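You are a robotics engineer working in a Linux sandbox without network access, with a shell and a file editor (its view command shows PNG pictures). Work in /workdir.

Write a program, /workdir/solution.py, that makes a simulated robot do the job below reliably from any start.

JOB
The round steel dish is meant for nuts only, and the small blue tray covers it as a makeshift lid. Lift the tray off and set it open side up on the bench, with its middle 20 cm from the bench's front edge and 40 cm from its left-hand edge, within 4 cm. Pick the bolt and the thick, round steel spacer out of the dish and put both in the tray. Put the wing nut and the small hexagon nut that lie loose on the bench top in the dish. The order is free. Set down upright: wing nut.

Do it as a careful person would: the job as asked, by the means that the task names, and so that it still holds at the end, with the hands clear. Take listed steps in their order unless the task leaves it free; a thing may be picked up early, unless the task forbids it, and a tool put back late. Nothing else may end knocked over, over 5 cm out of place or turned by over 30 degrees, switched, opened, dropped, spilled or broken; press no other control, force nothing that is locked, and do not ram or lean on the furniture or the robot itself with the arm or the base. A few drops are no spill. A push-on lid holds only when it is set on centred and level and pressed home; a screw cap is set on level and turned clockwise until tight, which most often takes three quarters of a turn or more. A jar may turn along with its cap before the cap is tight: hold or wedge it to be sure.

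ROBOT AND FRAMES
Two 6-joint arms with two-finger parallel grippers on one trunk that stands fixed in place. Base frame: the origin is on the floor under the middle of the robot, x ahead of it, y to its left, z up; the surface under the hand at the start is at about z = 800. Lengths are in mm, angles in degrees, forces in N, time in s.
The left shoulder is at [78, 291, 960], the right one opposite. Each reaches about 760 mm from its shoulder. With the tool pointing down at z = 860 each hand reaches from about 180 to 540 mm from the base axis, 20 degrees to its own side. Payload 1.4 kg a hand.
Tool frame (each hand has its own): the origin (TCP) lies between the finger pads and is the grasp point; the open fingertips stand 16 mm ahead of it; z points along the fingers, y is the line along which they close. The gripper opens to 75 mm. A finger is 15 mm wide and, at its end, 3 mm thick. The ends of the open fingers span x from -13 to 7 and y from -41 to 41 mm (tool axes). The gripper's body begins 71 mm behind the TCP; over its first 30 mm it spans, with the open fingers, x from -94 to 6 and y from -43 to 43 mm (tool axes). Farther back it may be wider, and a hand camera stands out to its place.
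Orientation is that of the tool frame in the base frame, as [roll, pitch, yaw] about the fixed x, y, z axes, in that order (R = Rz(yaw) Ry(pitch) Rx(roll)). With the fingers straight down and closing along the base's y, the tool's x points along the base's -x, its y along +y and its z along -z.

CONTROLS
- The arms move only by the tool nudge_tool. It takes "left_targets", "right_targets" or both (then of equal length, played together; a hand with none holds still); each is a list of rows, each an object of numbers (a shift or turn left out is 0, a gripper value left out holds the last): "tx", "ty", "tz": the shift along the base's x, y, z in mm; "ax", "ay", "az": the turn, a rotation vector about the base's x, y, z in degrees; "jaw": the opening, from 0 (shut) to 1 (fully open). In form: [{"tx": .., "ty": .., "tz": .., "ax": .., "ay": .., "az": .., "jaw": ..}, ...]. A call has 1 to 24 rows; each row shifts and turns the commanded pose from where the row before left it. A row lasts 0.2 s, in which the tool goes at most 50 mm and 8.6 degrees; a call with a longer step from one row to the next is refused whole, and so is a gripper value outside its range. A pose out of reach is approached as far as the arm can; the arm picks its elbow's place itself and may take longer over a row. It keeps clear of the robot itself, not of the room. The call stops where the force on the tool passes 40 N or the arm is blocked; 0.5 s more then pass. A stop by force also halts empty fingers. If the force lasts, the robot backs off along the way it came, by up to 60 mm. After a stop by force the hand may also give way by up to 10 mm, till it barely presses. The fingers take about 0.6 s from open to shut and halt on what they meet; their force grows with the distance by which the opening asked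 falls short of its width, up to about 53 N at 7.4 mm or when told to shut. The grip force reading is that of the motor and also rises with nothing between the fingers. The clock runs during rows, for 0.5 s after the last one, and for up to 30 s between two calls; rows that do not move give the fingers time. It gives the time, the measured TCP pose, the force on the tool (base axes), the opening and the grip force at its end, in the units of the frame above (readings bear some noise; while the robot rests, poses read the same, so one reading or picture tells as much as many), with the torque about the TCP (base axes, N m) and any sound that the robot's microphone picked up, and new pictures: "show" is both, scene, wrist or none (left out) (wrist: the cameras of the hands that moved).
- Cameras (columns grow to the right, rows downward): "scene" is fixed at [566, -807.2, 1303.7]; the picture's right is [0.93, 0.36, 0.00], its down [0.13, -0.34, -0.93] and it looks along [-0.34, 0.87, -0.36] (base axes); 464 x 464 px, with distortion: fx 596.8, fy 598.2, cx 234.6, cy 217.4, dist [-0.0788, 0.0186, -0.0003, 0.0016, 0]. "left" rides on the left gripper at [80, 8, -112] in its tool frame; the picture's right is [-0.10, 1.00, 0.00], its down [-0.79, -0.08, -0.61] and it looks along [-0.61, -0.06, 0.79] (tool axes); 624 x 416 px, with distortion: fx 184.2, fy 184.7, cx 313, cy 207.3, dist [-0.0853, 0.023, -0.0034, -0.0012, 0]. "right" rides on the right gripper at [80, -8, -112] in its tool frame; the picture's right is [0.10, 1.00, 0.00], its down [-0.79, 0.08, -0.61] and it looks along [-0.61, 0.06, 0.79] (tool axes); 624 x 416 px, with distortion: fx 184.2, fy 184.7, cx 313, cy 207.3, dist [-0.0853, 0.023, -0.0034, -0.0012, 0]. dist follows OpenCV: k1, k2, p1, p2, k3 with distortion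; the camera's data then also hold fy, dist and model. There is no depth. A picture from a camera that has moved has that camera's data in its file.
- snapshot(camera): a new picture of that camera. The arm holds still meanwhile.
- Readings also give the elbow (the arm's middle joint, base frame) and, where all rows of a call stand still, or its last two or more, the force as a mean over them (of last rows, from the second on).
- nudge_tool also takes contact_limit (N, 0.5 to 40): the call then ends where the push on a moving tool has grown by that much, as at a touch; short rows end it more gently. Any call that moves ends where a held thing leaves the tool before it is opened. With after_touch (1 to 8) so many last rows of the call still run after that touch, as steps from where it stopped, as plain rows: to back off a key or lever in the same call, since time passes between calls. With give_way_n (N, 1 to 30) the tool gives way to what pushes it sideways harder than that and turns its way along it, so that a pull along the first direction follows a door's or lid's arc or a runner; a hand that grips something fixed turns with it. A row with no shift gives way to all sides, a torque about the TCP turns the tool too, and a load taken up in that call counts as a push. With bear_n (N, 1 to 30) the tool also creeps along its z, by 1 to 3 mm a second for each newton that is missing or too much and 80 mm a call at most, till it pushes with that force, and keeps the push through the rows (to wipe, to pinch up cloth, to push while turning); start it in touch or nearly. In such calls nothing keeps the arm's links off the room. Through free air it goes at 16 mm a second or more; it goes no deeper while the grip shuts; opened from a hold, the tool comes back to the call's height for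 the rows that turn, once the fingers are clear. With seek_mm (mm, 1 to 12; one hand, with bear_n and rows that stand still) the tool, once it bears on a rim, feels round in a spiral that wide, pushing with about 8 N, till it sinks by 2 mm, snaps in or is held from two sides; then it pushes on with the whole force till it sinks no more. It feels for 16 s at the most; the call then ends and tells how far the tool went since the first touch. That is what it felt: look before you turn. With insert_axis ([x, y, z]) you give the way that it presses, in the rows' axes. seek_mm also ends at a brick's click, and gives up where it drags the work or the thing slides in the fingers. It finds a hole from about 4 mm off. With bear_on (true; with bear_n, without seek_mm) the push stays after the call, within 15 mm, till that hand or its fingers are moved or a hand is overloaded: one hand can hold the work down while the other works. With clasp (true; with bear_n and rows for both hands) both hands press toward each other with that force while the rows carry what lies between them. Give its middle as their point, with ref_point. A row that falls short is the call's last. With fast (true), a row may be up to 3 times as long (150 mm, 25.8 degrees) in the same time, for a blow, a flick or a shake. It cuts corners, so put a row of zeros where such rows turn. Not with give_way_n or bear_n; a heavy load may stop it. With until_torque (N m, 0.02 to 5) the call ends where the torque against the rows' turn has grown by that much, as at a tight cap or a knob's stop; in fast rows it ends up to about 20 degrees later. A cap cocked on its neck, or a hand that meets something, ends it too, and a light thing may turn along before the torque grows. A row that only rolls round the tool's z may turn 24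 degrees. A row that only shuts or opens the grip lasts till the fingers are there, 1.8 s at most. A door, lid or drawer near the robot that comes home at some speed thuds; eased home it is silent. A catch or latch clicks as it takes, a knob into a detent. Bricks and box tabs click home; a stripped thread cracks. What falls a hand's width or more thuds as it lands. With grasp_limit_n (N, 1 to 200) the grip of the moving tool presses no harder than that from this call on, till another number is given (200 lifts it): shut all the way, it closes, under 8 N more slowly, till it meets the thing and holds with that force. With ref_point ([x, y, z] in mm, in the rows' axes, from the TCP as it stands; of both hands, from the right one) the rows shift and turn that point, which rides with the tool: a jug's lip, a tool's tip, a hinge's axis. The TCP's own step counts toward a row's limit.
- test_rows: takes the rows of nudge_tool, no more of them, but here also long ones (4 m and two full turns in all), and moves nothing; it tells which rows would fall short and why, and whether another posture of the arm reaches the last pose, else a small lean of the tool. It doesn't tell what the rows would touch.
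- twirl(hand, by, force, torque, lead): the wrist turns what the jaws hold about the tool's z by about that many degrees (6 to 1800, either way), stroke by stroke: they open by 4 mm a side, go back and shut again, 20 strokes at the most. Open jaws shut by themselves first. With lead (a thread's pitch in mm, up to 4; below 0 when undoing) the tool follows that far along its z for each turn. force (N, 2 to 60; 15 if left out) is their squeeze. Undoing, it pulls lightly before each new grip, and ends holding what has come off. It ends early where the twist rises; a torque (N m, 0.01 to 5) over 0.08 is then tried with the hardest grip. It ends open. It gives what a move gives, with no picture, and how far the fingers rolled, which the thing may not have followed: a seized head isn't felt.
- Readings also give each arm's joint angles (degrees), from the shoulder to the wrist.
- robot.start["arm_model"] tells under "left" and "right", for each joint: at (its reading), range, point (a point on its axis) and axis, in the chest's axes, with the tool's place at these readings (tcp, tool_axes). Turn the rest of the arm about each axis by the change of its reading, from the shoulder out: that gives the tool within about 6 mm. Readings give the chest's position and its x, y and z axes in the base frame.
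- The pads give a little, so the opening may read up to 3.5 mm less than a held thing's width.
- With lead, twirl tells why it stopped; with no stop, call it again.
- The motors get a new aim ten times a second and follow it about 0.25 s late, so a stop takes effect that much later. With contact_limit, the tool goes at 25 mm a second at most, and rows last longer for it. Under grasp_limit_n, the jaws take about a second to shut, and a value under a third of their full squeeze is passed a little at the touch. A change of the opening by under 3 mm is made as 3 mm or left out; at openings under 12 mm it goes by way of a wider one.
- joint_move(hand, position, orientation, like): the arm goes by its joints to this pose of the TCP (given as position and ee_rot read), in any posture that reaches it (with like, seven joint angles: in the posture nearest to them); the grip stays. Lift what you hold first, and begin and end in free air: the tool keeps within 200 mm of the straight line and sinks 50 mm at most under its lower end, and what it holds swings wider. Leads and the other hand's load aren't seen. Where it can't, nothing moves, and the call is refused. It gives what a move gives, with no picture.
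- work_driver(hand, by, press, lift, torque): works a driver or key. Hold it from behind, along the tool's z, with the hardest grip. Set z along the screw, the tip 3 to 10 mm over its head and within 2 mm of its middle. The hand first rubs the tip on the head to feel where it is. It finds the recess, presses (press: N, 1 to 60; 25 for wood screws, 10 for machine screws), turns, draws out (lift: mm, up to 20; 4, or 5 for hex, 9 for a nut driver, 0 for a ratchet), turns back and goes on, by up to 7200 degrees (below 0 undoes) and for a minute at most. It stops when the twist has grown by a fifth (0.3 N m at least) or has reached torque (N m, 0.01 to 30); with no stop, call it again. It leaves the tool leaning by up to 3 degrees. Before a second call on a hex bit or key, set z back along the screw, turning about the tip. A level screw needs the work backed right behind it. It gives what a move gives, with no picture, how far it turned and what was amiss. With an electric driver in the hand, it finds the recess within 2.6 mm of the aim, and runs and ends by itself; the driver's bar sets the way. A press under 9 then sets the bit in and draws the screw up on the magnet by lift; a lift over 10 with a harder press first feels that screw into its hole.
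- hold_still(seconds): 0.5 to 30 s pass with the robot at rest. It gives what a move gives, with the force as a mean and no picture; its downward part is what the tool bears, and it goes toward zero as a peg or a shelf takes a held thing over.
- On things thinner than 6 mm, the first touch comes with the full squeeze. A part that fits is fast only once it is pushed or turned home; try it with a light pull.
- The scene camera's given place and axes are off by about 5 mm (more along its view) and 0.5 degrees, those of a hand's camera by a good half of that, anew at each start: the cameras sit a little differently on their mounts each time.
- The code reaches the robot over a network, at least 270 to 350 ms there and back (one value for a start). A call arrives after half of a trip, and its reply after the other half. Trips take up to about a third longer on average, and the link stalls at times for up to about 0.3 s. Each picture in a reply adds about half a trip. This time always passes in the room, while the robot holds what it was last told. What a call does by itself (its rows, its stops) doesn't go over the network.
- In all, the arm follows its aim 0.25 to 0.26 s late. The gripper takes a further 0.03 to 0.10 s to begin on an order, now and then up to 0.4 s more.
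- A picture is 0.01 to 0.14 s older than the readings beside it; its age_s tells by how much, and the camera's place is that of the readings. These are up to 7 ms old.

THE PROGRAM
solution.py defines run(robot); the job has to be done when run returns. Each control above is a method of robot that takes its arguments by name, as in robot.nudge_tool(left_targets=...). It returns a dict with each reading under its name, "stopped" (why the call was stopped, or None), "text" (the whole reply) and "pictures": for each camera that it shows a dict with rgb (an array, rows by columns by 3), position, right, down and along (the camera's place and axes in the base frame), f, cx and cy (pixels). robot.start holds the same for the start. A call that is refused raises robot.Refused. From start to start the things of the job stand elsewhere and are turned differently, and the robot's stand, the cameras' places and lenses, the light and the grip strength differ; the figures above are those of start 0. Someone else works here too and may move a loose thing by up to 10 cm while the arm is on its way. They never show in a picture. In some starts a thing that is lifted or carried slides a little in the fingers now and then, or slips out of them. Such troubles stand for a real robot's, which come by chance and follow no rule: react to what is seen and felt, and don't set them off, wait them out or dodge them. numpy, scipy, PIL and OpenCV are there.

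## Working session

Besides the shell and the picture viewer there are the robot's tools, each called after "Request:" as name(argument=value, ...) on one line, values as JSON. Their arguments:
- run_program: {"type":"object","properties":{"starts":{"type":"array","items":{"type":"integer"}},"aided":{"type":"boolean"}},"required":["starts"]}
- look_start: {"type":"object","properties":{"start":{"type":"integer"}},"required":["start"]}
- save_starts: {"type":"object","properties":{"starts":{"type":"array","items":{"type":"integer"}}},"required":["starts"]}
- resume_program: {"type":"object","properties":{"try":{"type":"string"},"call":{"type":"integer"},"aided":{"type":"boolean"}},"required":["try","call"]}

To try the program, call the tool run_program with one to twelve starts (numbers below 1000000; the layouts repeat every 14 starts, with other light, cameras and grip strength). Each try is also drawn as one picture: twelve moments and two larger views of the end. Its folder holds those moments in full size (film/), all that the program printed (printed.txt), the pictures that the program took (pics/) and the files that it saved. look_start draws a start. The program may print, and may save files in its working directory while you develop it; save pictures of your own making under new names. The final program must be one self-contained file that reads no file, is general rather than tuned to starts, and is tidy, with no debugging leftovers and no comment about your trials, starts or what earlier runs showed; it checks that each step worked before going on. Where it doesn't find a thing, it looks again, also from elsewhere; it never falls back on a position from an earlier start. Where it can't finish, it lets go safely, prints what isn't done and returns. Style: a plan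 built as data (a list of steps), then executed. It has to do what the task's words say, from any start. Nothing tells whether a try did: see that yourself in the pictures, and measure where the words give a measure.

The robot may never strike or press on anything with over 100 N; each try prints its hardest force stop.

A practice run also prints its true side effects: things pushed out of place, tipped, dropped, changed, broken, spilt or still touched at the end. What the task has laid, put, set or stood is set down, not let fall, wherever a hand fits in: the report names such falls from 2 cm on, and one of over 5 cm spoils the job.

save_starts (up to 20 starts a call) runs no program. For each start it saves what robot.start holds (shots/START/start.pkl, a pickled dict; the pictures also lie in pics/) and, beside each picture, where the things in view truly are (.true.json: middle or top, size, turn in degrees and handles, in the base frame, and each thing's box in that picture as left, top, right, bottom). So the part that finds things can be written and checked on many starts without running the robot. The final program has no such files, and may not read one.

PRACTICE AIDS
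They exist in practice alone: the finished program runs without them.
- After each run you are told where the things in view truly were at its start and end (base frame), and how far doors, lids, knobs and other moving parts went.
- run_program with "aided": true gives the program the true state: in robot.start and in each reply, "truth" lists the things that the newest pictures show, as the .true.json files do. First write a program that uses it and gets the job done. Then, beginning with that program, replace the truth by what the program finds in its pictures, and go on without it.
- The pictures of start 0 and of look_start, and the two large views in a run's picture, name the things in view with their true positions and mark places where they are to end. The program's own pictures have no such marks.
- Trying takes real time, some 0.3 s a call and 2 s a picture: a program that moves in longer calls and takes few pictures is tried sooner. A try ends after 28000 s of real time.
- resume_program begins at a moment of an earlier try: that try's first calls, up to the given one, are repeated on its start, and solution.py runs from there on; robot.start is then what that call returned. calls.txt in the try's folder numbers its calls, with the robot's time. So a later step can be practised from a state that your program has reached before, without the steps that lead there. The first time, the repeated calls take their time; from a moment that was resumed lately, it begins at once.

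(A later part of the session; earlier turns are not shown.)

Request:
run_program(starts=[0,13], aided=true)

```text
start 0: the program ran to its end; ended at 227 s after 117 calls; force stops 0; side effects: none; picture: runs/009_start0/film.png
truly, at the start (base frame, mm): fuse tray middle [353.0, 70.0, 850.0], turned -90.0 degrees; workbench top top [450.0, 10.0, 800.0], turned -90.0 degrees; fuse tray top [353.0, 70.0, 845.0], turned -90.0 degrees; steel spacer middle [353.0, 40.0, 821.0], turned -90.0 degrees; wing nut middle [227.0, 158.0, 810.0], turned 104.0 degrees; nut dish top [353.0, 70.0, 814.0], turned -90.0 degrees; nut middle [403.0, 175.0, 804.0], turned 29.0 degrees; steel parts dish middle [353.0, 70.0, 821.0], turned -90.0 degrees; insulating tape middle [453.0, 240.0, 809.0], turned -90.0 degrees; flat screwdriver middle [518.0, 60.0, 815.0], turned -94.0 degrees; cross screwdriver middle [573.0, 50.0, 815.0], turned -82.0 degrees; sponge middle [500.0, -300.0, 816.0]
truly, at the end (base frame, mm): fuse tray middle [353.0, 70.0, 850.0], turned -90.0 degrees; workbench top top [450.0, 10.0, 800.0], turned -90.0 degrees; fuse tray top [353.0, 70.0, 845.0], turned -90.0 degrees; steel spacer middle [353.0, 40.0, 821.0], turned -90.0 degrees; wing nut middle [227.0, 158.0, 810.0], turned 104.0 degrees; nut middle [403.0, 175.0, 804.0], turned 29.0 degrees; sponge middle [500.0, -300.0, 816.0]; fan start button middle [698.0, -155.0, 876.0], slid to -0.0 (shut 0.0, open 4.0); fan stop button middle [698.0, -215.0, 876.0], slid to -0.0 (shut 0.0, open 4.0); flat screwdriver middle [518.0, 60.0, 815.0], turned -94.0 degrees; cross screwdriver middle [573.0, 50.0, 815.0], turned -82.0 degrees; mains lead plug middle [533.0, -400.0, 825.0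], turned -90.0 degrees; steel parts dish middle [353.0, 70.0, 821.0], turned -90.0 degrees; heater dial middle [704.0, -290.0, 878.0], turned to 0.0 degrees (shut 0.0, open 270.0); insulating tape middle [453.0, 240.0, 809.0], turned -90.0 degrees; light bulb middle [780.0, -185.0, 915.0], turned -90.0 degrees
truly, parts that move: third spare breaker switch turns from 0 (shut) to 76 (open) degrees: -0 at the start, -0 to -0 on the way, -0 at the end; second spare breaker switch turns from 0 (shut) to 76 (open) degrees: -0 at the start, -0 to -0 on the way, -0 at the end; bench socket knob turns from -45 (shut) to 45 (open) degrees: 45 at the start, 45 to 45 on the way, 45 at the end; fuse test button slides from 0 (shut) to 4 (open) mm: -0 at the start, -0 to -0 on the way, -0 at the end; fan start button slides from 0 (shut) to 4 (open) mm: -0 at the start, -0 to -0 on the way, -0 at the end; top middle parts cabinet drawer slides from 0 (shut) to 125 (open) mm: 0 at the start, 0 to 0 on the way, 0 at the end; bottom middle parts cabinet drawer slides from 0 (shut) to 125 (open) mm: 0 at the start, 0 to 0 on the way, 0 at the end; fan stop button slides from 0 (shut) to 4 (open) mm: -0 at the start, -0 to -0 on the way, -0 at the end
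Moving the tray onto the bench: the fingers do not hold the tray
Moving the tray onto the bench: the fingers do not hold the tray
Moving the tray onto the bench: the fingers do not hold the tray
Moving the tray onto the bench: the fingers do not hold the tray
Traceback (most recent call last):
  File "solution.py", line 1117, in run
    _run(Recorder(robot))
    ~~~~^^^^^^^^^^^^^^^^^
  File "solution.py", line 1070, in run
    job.carry_out(step)
    ~~~~~~~~~~~~~^^^^^^
  File "solution.py", line 1042, in carry_out
    self.seek(name)
    ~~~~~~~~~^^^^^^
  File "solution.py", line 950, in seek
    raise Trouble(f"the {name} is not in sight")
<run_path>.Trouble: the bolt is not in sight

start 13: the program ran to its end; ended at 291 s after 154 calls; force stops 0; side effects: none; picture: runs/009_start13/film.png
truly, at the start (base frame, mm): fuse tray middle [553.0, 70.0, 850.0], turned -90.0 degrees; workbench top top [550.0, 10.0, 800.0], turned -90.0 degrees; bolt middle [553.0, 90.0, 823.0], turned -90.0 degrees; fuse tray top [553.0, 70.0, 845.0], turned -90.0 degrees; steel spacer middle [553.0, 40.0, 821.0], turned -90.0 degrees; wing nut middle [536.0, 170.0, 810.0], turned -163.0 degrees; nut dish top [553.0, 70.0, 814.0], turned -90.0 degrees; nut middle [517.0, 212.0, 804.0], turned -57.0 degrees; steel parts dish middle [553.0, 70.0, 821.0], turned -90.0 degrees; insulating tape middle [653.0, 240.0, 809.0], turned -90.0 degrees; sponge middle [600.0, -300.0, 816.0]
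truly, at the end (base frame, mm): fuse tray middle [492.0, -92.0, 808.0], turned -81.0 degrees; workbench top top [550.0, 10.0, 800.0], turned -90.0 degrees; bolt middle [482.0, -73.0, 813.0], turned -92.0 degrees; fuse tray top [492.0, -92.0, 803.0], turned -81.0 degrees; steel spacer middle [495.0, -124.0, 811.0], turned -50.0 degrees; wing nut middle [571.0, 52.0, 824.0], turned -158.0 degrees; nut dish top [553.0, 70.0, 814.0], turned -90.0 degrees; nut middle [530.0, 85.0, 818.0], turned -99.0 degrees; sponge middle [600.0, -300.0, 816.0]; mains lead plug middle [633.0, -400.0, 825.0], turned -90.0 degrees; bench socket knob middle [670.0, -475.0, 832.0], turned to 45.0 degrees (shut -45.0, open 45.0); insulating tape middle [653.0, 240.0, 809.0], turned -90.0 degrees; mains lead connector middle [578.0, -706.0, 810.0], turned 0.0 degrees
truly, parts that move: bench socket knob turns from -45 (shut) to 45 (open) degrees: 45 at the start, 45 to 45 on the way, 45 at the end; fan start button slides from 0 (shut) to 4 (open) mm: -0 at the start, -0 to -0 on the way, -0 at the end; fan stop button slides from 0 (shut) to 4 (open) mm: -0 at the start, -0 to -0 on the way, -0 at the end; heater dial turns from 0 (shut) to 270 (open) degrees: 0 at the start, 0 to 0 on the way, 0 at the end
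the tray onto the bench left [-90. -30.   0.] gap 1.8 miss [ 0.81 -0.22 -0.26] t 86.9
the bolt into the tray left [-90. -35.   0.] gap 8.3 miss [-1.82 -1.33 -2.42] t 127.1
the spacer into the tray left [-75. -35.   0.] gap 20.8 miss [ 1.07 -0.53  2.38] t 166.9
the hexagon nut into the dish left [  3. -15.   0.] gap 15.1 miss [ 1.13 -0.3   1.25] t 194.0
Moving the wing nut into the dish: the fingers do not hold the wing nut
the wing nut into the dish left [  5. -20.  -7.] gap 11.2 miss [ 0.03 -0.29  0.33] t 246.5
  not near wing nut {'name': 'wing nut', 'centre': [571.0, 52.0, 824.0], 'size': [38.0, 12.0, 19.0], 'yaw': -158.0, 'tilt': 0, 'foot_top_z': [814.0, 833.0]}
All done.
```

```bash
cd /workdir && ls . src dev runs view | head -120 && wc -l src/*.py dev/*.py
```

```text
.:
__pycache__
dev
pics
runs
shots
solution.py
src
start0
tools_list.py
view

dev:
a_geometry_old.py
ba.py
build.sh
cal1.py
cam.py
chk0.py
exp1.py
exp2.py
exp3.py
exp4.py
exp5.py
fing.py
fit5.py
fit6.py
fitk.py
fitk2.py
kin0.py
lag.py
lag2.py
lag3.py
lag4.py
lag5.py
rec_head.py
recorder.py
replay.py
sfm.py
sheet.py
stub.py
t_beam.py
t_cal.py
t_ik.py
t_plan.py
z1.py

runs:
002_start2
003_start0
003_start2
003_start7
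004_start2
005_start2
006_start2
007_start2
008_start2
009_start0
009_start13

src:
a_geometry.py
b_view.py
c_calib.py
d_motion.py
e_things.py
g_plan.py
h_job.py

view:
003_start0_left.png
003_start0_right.png
003_start2_left.png
003_start2_right.png
003_start7_left.png
003_start7_right.png
005_start2.pkl
a.png
held.pkl
m0.png
m12.png
m16.png
m4.png
m8.png
sheet.png
   168 src/a_geometry.py
   115 src/b_view.py
   217 src/c_calib.py
   101 src/d_motion.py
   121 src/e_things.py
   131 src/g_plan.py
   222 src/h_job.py
   147 dev/a_geometry_old.py
   101 dev/ba.py
   120 dev/cal1.py
    16 dev/cam.py
    26 dev/chk0.py
    33 dev/exp1.py
    77 dev/exp2.py
    14 dev/exp3.py
    23 dev/exp4.py
    23 dev/exp5.py
    35 dev/fing.py
    43 dev/fit5.py
    17 dev/fit6.py
    41 dev/fitk.py
    35 dev/fitk2.py
    27 dev/kin0.py
    15 dev/lag.py
    15 dev/lag2.py
    17 dev/lag3.py
    10 dev/lag4.py
     7 dev/lag5.py
    45 dev/rec_head.py
    28 dev/recorder.py
    34 dev/replay.py
    45 dev/sfm.py
    13 dev/sheet.py
    18 dev/stub.py
    18 dev/t_beam.py
    19 dev/t_cal.py
    10 dev/t_ik.py
    36 dev/t_plan.py
     9 dev/z1.py
  2192 total
```

```bash
cd /workdir && cat src/a_geometry.py src/b_view.py src/c_calib.py
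```

```text
import itertools
from dataclasses import dataclass, field

import cv2
import numpy as np
from scipy import ndimage
from scipy.optimize import least_squares
from scipy.spatial import ConvexHull
from scipy.spatial.transform import Rotation

HANDS = ("left", "right")
SIDE = {"left": 1.0, "right": -1.0}
BENCH_Z = 800.0
UP = np.array([0.0, 0.0, 1.0])
FULL_GAP = 75.0
TIP = 16.0  # the fingertips stand this far ahead of the TCP
CAMERA = np.array([80.0, 0.0, -112.0])  # about where a hand's camera sits in the tool frame


class Trouble(Exception):
    """A step did not work out."""


# ---------------------------------------------------------------- geometry


def unit(v):
    return v / np.linalg.norm(v, axis=-1, keepdims=True)


def turn(vector):
    """Rotation matrices of rotation vectors given in degrees."""
    return Rotation.from_rotvec(vector, degrees=True).as_matrix()


def turn_vector(matrix):
    return Rotation.from_matrix(matrix).as_rotvec(degrees=True)


def spin(yaw):
    return turn(np.multiply.outer(yaw, UP))


def apply(matrices, vectors):
    return np.einsum("...ij,...j->...i", matrices, vectors)


def attitude(yaw, lean=0.0, roll=0.0):
    """Fingers down and camera facing yaw; lean swings the fingertips ahead, roll to the left."""
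    angles = np.stack(np.broadcast_arrays(yaw, np.negative(lean), roll), -1)
    return Rotation.from_euler("ZYX", angles, degrees=True).as_matrix() @ np.diag([-1.0, 1.0, -1.0])


def bearing(vector):
    return np.degrees(np.arctan2(vector[..., 1], vector[..., 0]))


def wrap(angle, period=360.0):
    return (angle + period / 2) % period - period / 2


def grid(*axes):
    """All combinations of the values, one to a row."""
    return np.stack(np.meshgrid(*axes, indexing="ij"), -1).reshape(-1, len(axes)).astype(float)


def steps(half_width, step):
    return np.arange(-int(half_width / step), int(half_width / step) + 1) * step


# ---------------------------------------------------------------- kinematics


class Chain:
    """One arm's kinematics, as the motors read them and as they truly are."""

    # The errors of the readings, with their expected values and spreads.
    OFFSETS, SHIFT, MOUNT, SAG = slice(0, 6), slice(6, 9), slice(9, 12), slice(12, 15)
    EXPECTED = np.array([0, 0, 0, 0, 0, 0, 0, 0, 0, 0, 0, 0, 0.2, 0.2, 1.3])
    SPREAD = np.array([0.5, 0.4, 0.4, 3.5, 2.5, 3, 5, 5, 5, 0.3, 0.3, 0.3, 0.15, 0.2, 0.7])
    MARGIN = np.array([[5, 5, 36, 5, 25, 8], [5, 5, 12, 3, 25, 8]])  # kept from the joints' ends

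    def __init__(self, start, hand):
        model, chest = start["arm_model"][hand], np.array(start["chest position"])
        self.hand = hand
        moving = [i for i, axis in enumerate(model["axis"]) if any(axis)]
        self.at, self.axes, self.points, ranges = (
            np.array(model[key])[moving] for key in ("at", "axis", "point", "range"))
        self.axes, self.points = unit(self.axes), self.points + chest
        self.low, self.high = ranges[:, 0] + self.MARGIN[0], ranges[:, 1] - self.MARGIN[1]
        self.tcp = model["tcp"] + chest
        self.tool = turn(turn_vector(np.transpose(model["tool_axes"])))
        self.errors = self.EXPECTED.copy()
        self.mount_shift = np.zeros(3)

    def about(self, joint, degrees):
        """Rotation matrices about a joint's axis."""
        cross, angle = np.cross(np.eye(3), self.axes[joint]), np.radians(degrees)[..., None, None]
        return np.eye(3) + np.sin(angle) * cross + (1 - np.cos(angle)) * (cross @ cross)

    def angle(self, joint, a, b):
        """The turn about a joint's axis that takes direction a to b."""
        axis = self.axes[joint]
        return np.degrees(np.arctan2(np.cross(a, b) @ axis, (a * b).sum(-1) - (a @ axis) * (b @ axis)))

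    def forward(self, q):
        """The tool's axes and place, and each joint's axis and place, by the motors."""
        axes, points = [], []
        rot, shift = np.broadcast_to(np.eye(3), q.shape[:-1] + (3, 3)), 0.0
        for k in range(6):
            axes.append(rot @ self.axes[k])
            points.append(rot @ self.points[k] + shift)
            rot = rot @ self.about(k, q[..., k] - self.at[k])
            shift = points[-1] - rot @ self.points[k]
        return rot @ self.tool, rot @ self.tcp + shift, np.stack(axes, -2), np.stack(points, -2)

    def backward(self, rot, tcp):
        """The joint angles of tool poses, elbow up. Joints 1 to 3 are parallel; 4 and 5 cross."""
        base, shoulder, elbow, wrist, hand = *self.points[:4], self.points[5]
        crossing = hand + self.axes[5] * ((self.points[4] - hand) @ self.axes[5])
        moved = rot @ self.tool.T
        target = tcp + moved @ (crossing - self.tcp) - base
        swing = self.angle(0, crossing - base, target)
        undo = self.about(0, -swing)
        moved, target = undo @ moved, base + apply(undo, target)
        pitch = self.angle(1, np.cross(self.axes[1], self.axes[5]), np.cross(self.axes[1], moved @ self.axes[5]))
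        moved = self.about(1, -pitch) @ moved
        tilt = self.angle(4, self.axes[5], moved @ self.axes[5])
        roll = self.angle(5, self.axes[4], self.about(4, -tilt) @ moved @ self.axes[4])
        span = target - self.about(1, pitch) @ (crossing - wrist) - shoulder
        upper, fore = elbow - shoulder, wrist - elbow
        cosine = ((span ** 2).sum(-1) - upper @ upper - fore @ fore) / (2 * np.linalg.norm(upper) * np.linalg.norm(fore))
        bend = np.degrees(np.arccos(cosine.clip(-1, 1))) - self.angle(1, upper, fore)
        lift = self.angle(1, upper + self.about(1, bend) @ fore, span)
        return wrap(self.at + np.stack([swing, lift, bend, pitch - lift - bend, tilt, roll], -1))

    def bias(self, q, errors):
        """How far the joints are off their readings, by offsets and sag."""
        _, tcp, axes, points = self.forward(q)
        weight_at = 0.8 * points[..., 5, :] + 0.2 * tcp
        levers = np.cross(axes, weight_at[..., None, :] - points)[..., 2] / 300
        return errors[self.OFFSETS] - np.r_[0, errors[self.SAG], 0, 0] * levers

    def shift(self, errors):
        """The shift that leaves the TCP's reading nearly right with the arm straight ahead."""
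        ahead = self.at * [0, 1, 1, 1, 1, 0]
        plain, bent = self.forward(np.array([ahead, ahead + errors[self.OFFSETS]]))[1]
        return errors[self.SHIFT] + plain - bent

    def true(self, q, errors=None):
        """The tool's true axes and place at these joint readings."""
        errors = self.errors if errors is None else errors
        rot, tcp = self.forward(q + self.bias(q, errors))[:2]
        return rot, tcp + self.shift(errors)

    def inverse(self, rot, tcp):
        """Joint readings for true tool poses, and by how many degrees they stay inside the margins."""
        q = self.backward(rot, tcp - self.shift(self.errors))
        q = q - self.bias(q - self.errors[self.OFFSETS], self.errors)
        both = np.array([q, self.backward(rot, tcp)])
        return q, np.minimum(both - self.low, self.high - both).min((0, -1))

    def joints(self, reply):
        """The joint angles that go with a reply's pose reading."""
        rot = Rotation.from_euler("xyz", reply[self.hand + "_ee_rot"], degrees=True).as_matrix()
        return self.backward(rot, np.array(reply[self.hand + "_position"]))


# ---------------------------------------------------------------- pictures

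# A finger's outline in the tool frame: z, x of its slanted front edge, and its thickness.
FINGER = np.array([[16, -6, 2.6], [8, -13, 3.8], [0, -17.5, 5], [-10, -23.5, 6.7],
                   [-28, -35, 13.6], [-50, -60, 23], [-71, -90, 23]], float)
FINGER_BACK = 6.5


def finger_points(gap, side):
    """The corners of one finger's cross sections."""
    return np.array([[x, side * (gap / 2 + y), z] for z, front, thickness in FINGER
                     for x, y in ((front, 0), (FINGER_BACK, 0), (FINGER_BACK, thickness))])


def sample(image, pixels):
    """The image's values at these places, interpolated."""
    flat = pixels.reshape(-1, 2).astype(np.float32)
    padded = np.pad(flat, ((0, -len(flat) % 1024), (0, 0))).reshape(-1, 1024, 2)
    values = cv2.remap(image, padded, None, cv2.INTER_LINEAR)
    return values.reshape((-1,) + image.shape[2:])[:len(flat)].reshape(pixels.shape[:-1] + image.shape[2:])


def steepest(image, pixels, normals, reach):
    """Where the image falls most steeply along each normal, and how steeply."""
    along = steps(reach + 0.5, 0.25)
    profile = sample(image, pixels[:, None] + along[:, None] * normals[:, None])
    fall = profile[:, :-4] - profile[:, 4:]
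    fall = ndimage.gaussian_filter1d(fall, 1.5, axis=1)
    best, rows = fall.argmax(1).clip(1, fall.shape[1] - 2), np.arange(len(fall))
    before, peak, after = (fall[rows, best + k] for k in (-1, 0, 1))
    offset = along[best + 2] + 0.125 * (before - after) / np.minimum(before - 2 * peak + after, -1e-6)
    is_peak = (peak >= before) & (peak >= after)
    return pixels + (offset * is_peak)[:, None] * normals, peak * is_peak


class View:
    """A hand camera's picture, with the best estimate of where it was taken."""

    def __init__(self, reply, chain):
        picture = reply["pictures"][chain.hand]
        self.chain, self.q = chain, chain.joints(reply)
        self.gap = reply[chain.hand + "_finger_gap"]
        self.rgb = np.ascontiguousarray(picture["rgb"], np.uint8)
        self.grey = cv2.GaussianBlur(self.rgb.mean(2, dtype=np.float32), (0, 0), 0.7)
        self.focal = np.array([picture["f"], picture["fy"]])
        self.centre = np.array([picture["cx"], picture["cy"]])
        self.dist = np.array(picture["dist"], float)
        self.rot = turn(turn_vector(np.transpose([picture[key] for key in ("right", "down", "along")])))
        self.place = np.array(picture["position"], float)
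        tool, tcp = chain.forward(self.q)[:2]
        self.mount_rot, self.mount_place = tool.T @ self.rot, tool.T @ (self.place - tcp)
        self.slack = np.zeros(6)  # this picture's own small turn and shift
        self.free = self.unhidden()

    def image_of(self, local):
        """The pixels of points given in the camera's axes."""
        k1, k2, p1, p2, k3 = self.dist
        depth = np.maximum(local[..., 2], 0.3 * np.linalg.norm(local, axis=-1))
        x, y = local[..., 0] / depth, local[..., 1] / depth
        r2 = x * x + y * y
        gain = 1 + r2 * (k1 + r2 * (k2 + r2 * k3))
        return self.centre + self.focal * np.stack([x * gain + 2 * p1 * x * y + p2 * (r2 + 2 * x * x),
                                                    y * gain + 2 * p2 * x * y + p1 * (r2 + 2 * y * y)], -1)

    def pixels(self, points):
        return self.image_of((points - self.place) @ self.rot)

    def tool_pixels(self, points, shift=None):
        shift = self.chain.mount_shift if shift is None else shift
        return self.image_of((points - self.mount_place - shift) @ self.mount_rot)

    def rays(self, pixels):
        """Unit rays through the pixels, in the camera's axes."""
        flat = cv2.undistortPointsIter(((pixels - self.centre) / self.focal)[:, None], np.eye(3), self.dist,
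                                       None, None, (cv2.TERM_CRITERIA_COUNT, 30, 0))[:, 0]
        return unit(np.c_[flat, np.ones(len(flat))])

    def unhidden(self, margin=4):
        """1 where the hand's own gripper does not hide the scene."""
        hidden = np.zeros(self.grey.shape, np.uint8)
        parts = [finger_points(self.gap, side)[k:k + 6] for side in (-1, 1) for k in range(0, 18, 3)]
        parts += [grid([-94, FINGER_BACK], [-52, 52], [-68, -101]), grid([-80, -10], [-36, 36], [-101, -150])]
        for part in parts:
            cv2.fillConvexPoly(hidden, cv2.convexHull(self.tool_pixels(part).round().astype(np.int32)), 1)
        hidden[[0, -1]] = hidden[:, [0, -1]] = 1
        return (cv2.distanceTransform(1 - hidden, cv2.DIST_L2, 3) > margin).astype(np.float32)

    def sees(self, pixels):
        return sample(self.free, pixels) > 0.99

    def across(self, points, outward, tangent):
        """Pixels of points on an edge, and the edge's outward normals in the picture."""
        pixels = self.pixels(points)
        normals = unit(self.pixels(points + 0.5 * tangent) - pixels + 1e-9)[..., ::-1] * [1, -1]
        flip = ((self.pixels(points + 0.5 * outward) - pixels) * normals).sum(-1, keepdims=True) < 0
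        return pixels, np.where(flip, -normals, normals)


def overhead(views, images, xs, ys, z):
    """The images laid onto the level plane at z, with NaN where a view shows nothing."""
    points = grid(xs, ys, [z])
    layers = []
    for view, image in zip(views, images):
        pixels = view.pixels(points)
        layers.append(np.where(view.sees(pixels), sample(image, pixels), np.nan).reshape(len(xs), len(ys)))
    return np.array(layers)


def middle_layer(layers):
    """The median over the layers that show a place."""
    count = np.isfinite(layers).sum(0)[None]
    ordered = np.sort(layers, 0)
    return (np.take_along_axis(ordered, (count - 1) // 2, 0) + np.take_along_axis(ordered, count // 2, 0))[0] / 2


# ---------------------------------------------------------------- calibration


def fit_mount(chain, views):
    """Find how the camera sits on the hand from the outline of the open fingers."""
    view = views[0]
    image = np.percentile([v.grey for v in views], 80, axis=0).astype(np.float32)
    z = np.arange(15.0, -45, -1.0)
    front, thickness = (np.interp(-z, -FINGER[:, 0], FINGER[:, k]) for k in (1, 2))
    curves = []
    for side in (-1, 1):
        back = np.c_[np.full_like(z, FINGER_BACK), side * (FULL_GAP / 2 + thickness), z]
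        tip = grid(np.arange(4.0, -5, -1), [side * FULL_GAP / 2], [TIP])
        slant = np.c_[front, np.full_like(z, side * FULL_GAP / 2), z][z > -22]
        curves += [(back, side), (tip, -side), (slant, -side)]
    points = np.concatenate([curve for curve, _ in curves])
    normals = []
    for curve, side in curves:
        normal = unit(np.gradient(view.tool_pixels(curve), axis=0))[:, ::-1] * [1, -1]
        normals.append(normal * np.sign(normal[:, :1]) * side)
    normals = np.concatenate(normals)
    shifts = grid(steps(6, 1.0), steps(6, 1.0), steps(6, 2.0))
    pixels = view.tool_pixels(points, shifts[:, None])
    contrast = (sample(image, pixels + 1.5 * normals) - sample(image, pixels - 1.5 * normals)).mean(1)
    fit = np.r_[shifts[contrast.argmax()], 0.0]
    for reach in (3, 2):
        found, strength = steepest(-image, view.tool_pixels(points, fit[:3]), normals, reach)
        good = strength > 0.3 * np.percentile(strength, 80)

        def misses(x):
            off = ((view.tool_pixels(points, x[:3]) - found) * normals).sum(1) + x[3]
            return np.r_[off[good], x[:3] / 3, x[3]]

        fit = least_squares(misses, fit, loss="cauchy", f_scale=0.5).x
    chain.mount_shift = fit[:3]
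    for view in views:
        view.free = view.unhidden(margin=2.5)


class Calibration:
    """Fits the arms' errors and the bench's corner to what all pictures show.

    Features seen in two pictures must lie on rays that meet, and the bench's front and
    left-hand edges must be level straight lines at the bench's height.
    """

    SLACK = np.array([0.12, 0.12, 0.12, 0.45, 0.45, 0.45])  # play in the joints: degrees, mm
    SLAB = 30.0  # about the bench top's thickness

    def __init__(self, chains):
        self.chains, self.views = chains, []
        self.features, self.links = [], []
        self.bench = None  # the corner's x and y, and the bench's turn
        self.edges = {}
        self.sift = cv2.SIFT_create(1200, contrastThreshold=0.015)

    def add(self, view, partners=4):
        """Take in a picture and match it to the most similar earlier ones."""
        self.place_views([view])
        points, marks = self.sift.detectAndCompute(cv2.cvtColor(view.rgb, cv2.COLOR_RGB2GRAY), view.free.astype(np.uint8))
        if len(points) < 12:
            rays = marks = None
        else:
            rays = view.rays(np.array([point.pt for point in points]) - 0.25)
            marks = np.sqrt(marks / marks.sum(1, keepdims=True))
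        apart = [np.linalg.norm(view.place - other.place) + 4 * np.linalg.norm(turn_vector(view.rot @ other.rot.T))
                 for other in self.views]
        for i in np.argsort(apart)[:partners]:
            other_rays, other_marks = self.features[i]
            if marks is None or other_marks is None:
                continue
            pairs = [(best.queryIdx, best.trainIdx) for best, second in cv2.BFMatcher().knnMatch(other_marks, marks, k=2)
                     if best.distance < 0.75 * second.distance]
            if len(pairs) < 12:
                continue
            a, b = other_rays[[k for k, _ in pairs]], rays[[k for _, k in pairs]]
            _, agree = cv2.findEssentialMat(a[:, :2] / a[:, 2:], b[:, :2] / b[:, 2:], np.eye(3),
                                            cv2.USAC_MAGSAC, 0.999, 1 / view.focal[0])
            if agree is not None and agree.sum() >= 10:
                self.links.append((i, len(self.views), a[agree[:, 0] > 0], b[agree[:, 0] > 0]))
        self.views.append(view)
        self.features.append((rays, marks))

    @staticmethod
    def cameras(chain, views, errors):
        """The cameras' axes and places by the arm's model."""
        tool, tcp = chain.true(np.array([view.q for view in views]), errors)
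        mount = tool @ turn(errors[Chain.MOUNT])
        offsets = np.array([view.mount_place for view in views]) + chain.mount_shift
        return mount @ np.array([view.mount_rot for view in views]), tcp + apply(mount, offsets)

    def place_views(self, views):
        for chain in self.chains:
            own = [view for view in views if view.chain is chain]
            if own:
                for view, rot, place in zip(own, *self.cameras(chain, own, chain.errors)):
                    view.rot, view.place = turn(view.slack[:3]) @ rot, place + view.slack[3:]

    def bench_axes(self):
        """The corner, and the directions away from the front edge and from the left-hand edge."""
        rot = spin(self.bench[2])
        return np.r_[self.bench[:2], BENCH_Z], rot[:, 0], -rot[:, 1]

    def bench_coordinates(self, points):
        """Distances from the front edge and from the left-hand edge."""
        corner, back, right = self.bench_axes()
        return np.stack([(points - corner) @ back, (points - corner) @ right], -1)

    def find_bench(self):
        """The bright top's front left corner in an overhead mosaic of the pictures."""
        xs, ys = np.arange(80.0, 760, 4), np.arange(-420.0, 560, 4)
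        layers = overhead(self.views, [v.grey / np.percentile(v.grey, 90) for v in self.views], xs, ys, BENCH_Z)
        mosaic = middle_layer(layers).astype(np.float32)

        def rise(points, inward):
            inside, outside = (sample(mosaic, ((points + k * 10 * inward)[..., 1::-1] - [ys[0], xs[0]]) / 4) for k in (1, -1))
            return np.nan_to_num(inside - outside).clip(-0.1, 0.4).mean(-1)

        corners = grid(np.arange(120.0, 460, 3), np.arange(60.0, 500, 3), [BENCH_Z])[:, None]
        along, best = np.arange(12.0, 300, 12)[:, None], -np.inf
        for yaw in steps(12, 1.5):
            back, right = spin(yaw)[:, 0], -spin(yaw)[:, 1]
            score = rise(corners + 1.5 * along * right, back) + rise(corners + along * back, right)
            if score.max() > best:
                best, self.bench = score.max(), np.r_[corners[score.argmax(), 0, :2], yaw]
        return best > 0.3

    def trace_edges(self, index, reach):
        """Rays to the bench's two edges in one picture. An edge seen from outside is less sure."""
        view, (corner, back, right) = self.views[index], self.bench_axes()
        self.edges[index] = []
        for front, tangent, outward, length in ((True, right, -back, 650), (False, back, -right, 400)):
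            points = corner + np.arange(10.0, length, 10)[:, None] * tangent
            outside = (view.place - corner) @ outward > -5
            pixels, normals = view.across(points, outward, tangent)
            face = np.abs(((view.pixels(points - self.SLAB * UP) - pixels) * normals).sum(1)) * outside
            found, strength = steepest(view.grey, pixels + normals * face[:, None] / 2, normals, reach + face.mean() / 2)
            good = view.sees(pixels + reach * normals) & view.sees(pixels - reach * normals) & (strength > 12)
            if good.sum() >= 5:
                self.edges[index].append((front, outside * self.SLAB / 2, view.rays(found[good]), 0.7 + 2 * face[good]))

    def equations(self):
        """Blocks of misses, in their standard deviations, with the columns they bear on."""
        for i, j, rays_i, rays_j in self.links:
            first, second = self.views[i], self.views[j]
            base = second.place - first.place
            way, length = unit(base), np.linalg.norm(base)
            if length < 8:
                continue
            a, b = rays_i @ first.rot.T, rays_j @ second.rot.T
            way_a, way_b, both = np.cross(way, a), np.cross(way, b), np.cross(a, b)
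            by_shift = (both - np.outer(both @ way, way)) / length
            slopes = np.c_[np.radians(np.cross(way_b, a)), -by_shift, np.radians(np.cross(b, way_a)), by_shift]
            sigma = 0.35 / first.focal[0] * np.sqrt((way_a ** 2 + way_b ** 2).sum(1) + 1e-3)
            yield np.r_[3 + 6 * i:9 + 6 * i, 3 + 6 * j:9 + 6 * j], both @ way / sigma, slopes / sigma[:, None]
        for i, edges in self.edges.items():
            view, (corner, back, right) = self.views[i], self.bench_axes()
            for front, depth, rays, sigma in edges:
                tangent, arm, b = right if front else back, corner - depth * UP - view.place, rays @ view.rot.T
                normal = np.cross(arm, tangent)
                slopes = np.c_[np.cross(tangent, b)[:, :2], np.radians(b @ np.cross(arm, np.cross(UP, tangent))),
                               np.radians(np.cross(b, normal)), -np.cross(tangent, b)]
                sigma = sigma / view.focal[0] * np.linalg.norm(normal)
                yield np.r_[0:3, 3 + 6 * i:9 + 6 * i], b @ normal / sigma, slopes / sigma[:, None]

    def solve(self, tolerances=(4, 2, 2)):
        """Robust Gauss-Newton steps on the bench, each picture's slack and the arms' errors."""
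        size, count = 3 + 6 * len(self.views), len(Chain.SPREAD)
        effect = np.zeros((size, count * len(self.chains)))
        for c, chain in enumerate(self.chains):
            own = [i for i, view in enumerate(self.views) if view.chain is chain]
            views, rows = [self.views[i] for i in own], (3 + 6 * np.array(own)[:, None] + np.arange(6)).ravel()
            rot, place = self.cameras(chain, views, chain.errors)
            for k, change in enumerate(np.eye(count) * 0.01):
                new_rot, new_place = self.cameras(chain, views, chain.errors + change)
                effect[rows, c * count + k] = np.c_[turn_vector(new_rot @ rot.swapaxes(1, 2)), new_place - place].ravel() / 0.01
        effect = np.c_[np.eye(size), effect]
        spread = np.r_[100, 100, 3, np.tile(self.SLACK, len(self.views)), np.tile(Chain.SPREAD, len(self.chains))]
        for tolerance in tolerances:
            normal, gradient = np.zeros((size, size)), np.zeros(size)
            for columns, misses, slopes in self.equations():
                weighted = slopes.T / (1 + (misses / tolerance) ** 2) * min(1.0, 80 / len(misses))
                normal[np.ix_(columns, columns)] += weighted @ slopes
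                gradient[columns] += weighted @ misses
            drift = np.r_[0, 0, 0, np.ravel([view.slack for view in self.views]),
                          np.ravel([chain.errors - Chain.EXPECTED for chain in self.chains])]
            step = -np.linalg.solve(effect.T @ normal @ effect + np.diag(spread ** -2.0),
                                    effect.T @ gradient + drift / spread ** 2)
            if self.bench is not None:
                self.bench = self.bench + step[:3]
            for view, change in zip(self.views, step[3:size].reshape(-1, 6)):
                view.slack = view.slack + change
            for chain, change in zip(self.chains, step[size:].reshape(-1, count)):
                chain.errors = chain.errors + change
            self.place_views(self.views)

    def begin(self):
        """The first fit; tells whether the bench was found."""
        for chain in self.chains:
            fit_mount(chain, [view for view in self.views if view.chain is chain and view.gap > FULL_GAP - 1])
        self.place_views(self.views)
        self.bench, self.edges = None, {}
        self.solve((30, 20, 10, 5, 3, 2))
        if not self.find_bench():
            return False
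        for reach, tolerances in ((10, (20, 10, 5, 3)), (4, (4, 2, 2)), (2.5, (2, 2, 2))):
            for index in range(len(self.views)):
                self.trace_edges(index, reach)
            self.solve(tolerances)
        return True

    def update(self, view):
        self.add(view)
        self.trace_edges(len(self.views) - 1, 3)
        self.solve()
```

```bash
cd /workdir && cat src/d_motion.py src/e_things.py
```

```text
# ---------------------------------------------------------------- motion


def lowest(rot, tcp, points):
    """The height of the lowest of these points of the tool frame."""
    return tcp[..., 2] + (rot[..., 2, :] @ points.T).min(-1)


class Arm:
    """Moves one hand to true poses, leading its soft joints by as much as they trail."""

    LAG = np.array([0.2, 0.6, 0.35, 0.25, 0.3, 0.3])  # each joint's trail through friction
    ROW_KEYS = ("tx", "ty", "tz", "ax", "ay", "az")

    def __init__(self, robot, hand):
        self.robot, self.hand, self.chain = robot, hand, Chain(robot.start, hand)
        self.read(robot.start)
        self.aim = self.q

    def read(self, reply):
        self.reply, self.q, self.gap = reply, self.chain.joints(reply), reply[self.hand + "_finger_gap"]

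    def pose(self):
        return self.chain.true(self.q)

    def stance(self, reach, inward, z, yaw, lean):
        """Joint angles for a pose given about the arm's base, mirrored for the two arms."""
        side = SIDE[self.hand]
        tcp = self.chain.points[0] * [1, 1, 0] + reach * spin(-side * inward)[:, 0] + z * UP
        return self.chain.backward(attitude(side * (yaw - inward), lean), tcp)

    def call(self, rows, **options):
        self.read(self.robot.nudge_tool(**{self.hand + "_targets": rows}, **options))
        if self.reply["stopped"]:
            self.aim = self.q
            raise Trouble(self.reply["stopped"])

    def rows(self, aim, pace):
        """Rows from the command to the aim. They are short where a stretched arm would fall behind."""
        for count in itertools.count(1):
            line = np.linspace(self.aim, aim, count + 1)
            rot, tcp = self.chain.forward(line)[:2]
            shifts, turns = np.diff(tcp, axis=0), turn_vector(rot[1:] @ rot[:-1].swapaxes(1, 2))
            drifts = np.diff(self.chain.backward(*self.chain.true(line)) - line, axis=0)
            if count > 40 or all(np.linalg.norm(changes, axis=1).max() <= most for changes, most
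                                 in ((shifts, pace), (turns, min(8, 1 + pace / 4)), (drifts, 1))):
                return [dict(zip(self.ROW_KEYS, row)) for row in np.c_[shifts, turns].tolist()]

    def drive(self, aims, pace, gap=None):
        """Take the command through these joint angles."""
        rows = []
        for aim in aims:
            rows += self.rows(aim, pace)
            self.aim = aim
        if gap is not None:
            rows[0]["jaw"] = gap / FULL_GAP
        for first in range(0, len(rows), 24):
            self.call(rows[first:first + 24])

    def go(self, path, pace=30, gap=None, free=True):
        """Pass through these joint readings. In free air, what the arm misses shows where its command is."""
        leads = np.clip(np.diff([self.q] + list(path), axis=0) / 0.15, -1, 1) * self.LAG
        self.drive(np.array(path) + leads, pace, gap)
        if free:
            excess = self.aim - self.q - leads[-1]
            self.aim = self.aim - excess * (0.8 if np.abs(excess).max() > 2.5 else 0.25)

    def settle(self, q, within=1.2):
        """Correct what is left of the way to these joint readings."""
        for _ in range(3):
            if np.linalg.norm(self.chain.forward(q)[1] - self.chain.forward(self.q)[1]) < within:
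                break
            miss, trail = q - self.q, self.aim - self.q
            way = np.clip(miss / 0.15, -1, 1)
            self.drive([q + way * np.where(trail * way > 0.7 * self.LAG, np.abs(trail), 0.8 * self.LAG)], 3)

    def raised(self, q, points, height):
        """Joint readings with the points at this height or above, leaning outward if need be."""
        rot, tcp = self.chain.true(q)
        tip, axis = tcp + TIP * rot[:, 2], unit(np.cross(tcp - self.chain.points[0], UP))
        rot = turn(np.outer(np.arange(0.0, 40, 3), axis)) @ rot
        tcp = tip - TIP * rot[..., 2]
        tcp[:, 2] += (height - lowest(rot, tcp, points)).clip(0)
        options, margins = self.chain.inverse(rot, tcp)
        return options[margins.clip(None, -1).argmax()]

    def travel(self, q, points, height, **options):
        """Rise till the points are at this height, cross over and come down to these joint readings."""
        ends = self.raised(self.q, points, height), self.raised(q, points, height)
        rot, tcp = self.chain.true(np.linspace(*ends, 2 + int(np.abs(ends[1] - ends[0]).max() / 15)))
        tcp[:, 2] += (height - lowest(rot, tcp, points)).clip(0)
        self.go([*self.chain.inverse(rot, tcp)[0], q], **options)

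    def grip(self, gap):
        self.call([{"jaw": gap / FULL_GAP}])

    def look(self):
        pictures = self.robot.snapshot(camera=self.hand)["pictures"]
        return View({**self.reply, "pictures": pictures}, self.chain)


# ---------------------------------------------------------------- the things


def ring(radius, z, sides=20):
    return spin(np.arange(sides) * 360 / sides + 180 / sides)[..., 0] * radius + z * UP


def oblong(length, width, corner, z):
    """A rectangle with rounded corners."""
    arc = ring(corner, z, 16)
    return arc + np.sign(arc) * [length / 2 - corner, width / 2 - corner, 0]


def along(corners, spacing):
    """Evenly spread points on a closed polygon, and its direction at each."""
    ways = np.roll(corners, -1, 0) - corners
    ends = np.cumsum(np.linalg.norm(ways, axis=1))
    lengths = np.arange(spacing / 2, ends[-1], spacing)
    sides = np.searchsorted(ends, lengths)
    tangents = unit(ways)[sides]
    return corners[sides] + ways[sides] - tangents * (ends[sides] - lengths)[:, None], tangents


class Shape:
    """Points on the edges of convex lumps and of openings in their tops, with the faces beside each."""

    def __init__(self, lumps, openings=(), spacing=1.3, rot=np.eye(3)):
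        hulls, rows = [ConvexHull(lump) for lump in lumps], []
        for hull in hulls:
            normals = hull.equations[:, :3]
            for face, k in itertools.product(range(len(normals)), range(3)):
                other = hull.neighbors[face, k]
                if face < other and normals[face] @ normals[other] < 0.9999:
                    a, b = hull.points[np.delete(hull.simplices[face], k)]
                    count = max(1, round(np.linalg.norm(b - a) / spacing))
                    points = a + np.outer(np.arange(0.5, count) / count, b - a)
                    for lump in hulls:
                        points = points[(points @ lump.equations[:, :3].T + lump.equations[:, 3]).max(1) > -0.01]
                    rows += [(point, (b - a) / count, normals[face], normals[other]) for point in points]
        for opening in openings:
            rows += [(point, spacing * tangent, UP, -UP) for point, tangent in zip(*along(opening, spacing))]
        self.points, self.pieces, self.faces, self.other_faces = np.moveaxis(np.array(rows) @ rot.T, 1, 0)
        self.points = self.points - self.points[:, 2].min() * UP


@dataclass(frozen=True)
class Grip:
    """A way to take a thing, in the thing's own frame."""

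    at: tuple  # between the fingertips' lowest corners
    width: float
    headings: tuple  # of the hand
    cost: float = 0.0


@dataclass(eq=False)
class Kind:
    """What a thing is like, in one way of lying."""

    name: str
    shape: Shape
    period: float  # a turn that leaves it looking the same
    grips: list = field(default_factory=list)
    rolls: tuple = (0, -7, 7, -14, 14)
    walls: np.ndarray = None  # of a container
    floor: float = 0.0  # its height above the foot
    spots: np.ndarray = None  # where things may lie in it


@dataclass
class Thing:
    """A thing where it was seen: the middle of its foot and its turn."""

    kind: Kind
    place: np.ndarray
    yaw: float
    score: float = 0.0

    def world(self, points):
        return self.place + np.asarray(points) @ spin(self.yaw).T

    def holds(self, point):
        """Whether the point lies on this container's floor."""
        local = (point - self.place) @ spin(self.yaw)
        return abs(local[2] - self.kind.floor) < 2 and np.linalg.norm(self.kind.spots[:, :2] - local[:2], axis=1).min() < 23

    def solid(self):
        return self.world(self.kind.shape.points if self.kind.walls is None else self.kind.walls)


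def disc(radius, step):
    points = grid(steps(radius, step), steps(radius, step), [0])
    return points[np.linalg.norm(points, axis=1) <= radius]


def wing(side):
    outline = np.array([[4, 1.5], [12, 6], [18, 12.5], [19, 16.5], [17.5, 18.8], [14, 18.3], [4, 9]])
    return np.array([[side * x, y, z] for x, z in outline for y in (-1.2, 1.2)])


ROUND = tuple(range(0, 360, 15))
LYING = turn([0, 90, 0])

DISH = Kind("dish", Shape([np.r_[ring(52, 0, 60), ring(75, 42, 60)]], [ring(52, 14, 60)], 5), 0, floor=14,
            walls=np.concatenate([ring(r, min(42, 14 + (r - 48) * 1.2), 240) for r in np.arange(49, 76, 1.5)]),
            spots=disc(33, 8))
TRAY = Kind("tray", Shape([np.r_[oblong(124, 64, 5, 0), oblong(130, 70, 7, 16)]], [oblong(124, 64, 4, 16)], 4), 180,
            grips=[Grip((x, y, 6), 3, (0, 180), abs(x) / 4) for x in steps(40, 20) for y in (-33.5, 33.5)]
            + [Grip((x, 0, 6), 3, (90, 270), 8) for x in (-63.5, 63.5)],
            rolls=(0,), floor=3, spots=grid(steps(42, 6), steps(6, 6), [0]),
            walls=np.concatenate([along(oblong(130 - d, 70 - d, 6, 16), 1.5)[0] for d in (0, 4, 8, 11)]))
BOLT = Kind("bolt", Shape([np.r_[ring(5, -29), ring(5, 22)], np.r_[ring(9.8, 22, 6), ring(9.8, 29, 6)]], rot=LYING), 360,
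            [Grip((x, 0, 1.5), 10, (0, 180), abs(x - 3) / 2) for x in (3, -5, -13)])
SPACER = Kind("spacer", Shape([np.r_[ring(11, 0), ring(11, 15)]], [ring(5.2, 15)]), 0, [Grip((0, 0, 2), 22, ROUND)])
HEX_NUT = Kind("hexagon nut", Shape([np.r_[ring(9.3, 0, 6), ring(9.3, 8, 6)]], [ring(4.2, 8)], rot=spin(30)), 60,
               [Grip((0, 0, 0.5), 16, ROUND[::4])])
WING_NUT = Kind("wing nut", Shape([np.r_[ring(7, 0), ring(5.8, 9)], wing(1), wing(-1)], [ring(3, 9)]), 180,
                [Grip((0, 0, 0.5), 12, (0, 180)), Grip((0, 0, 0.5), 14, (-15, 15, 165, 195), 12)])
KINDS = {kind.name: [kind] for kind in (DISH, TRAY, BOLT, SPACER, HEX_NUT, WING_NUT)}
```

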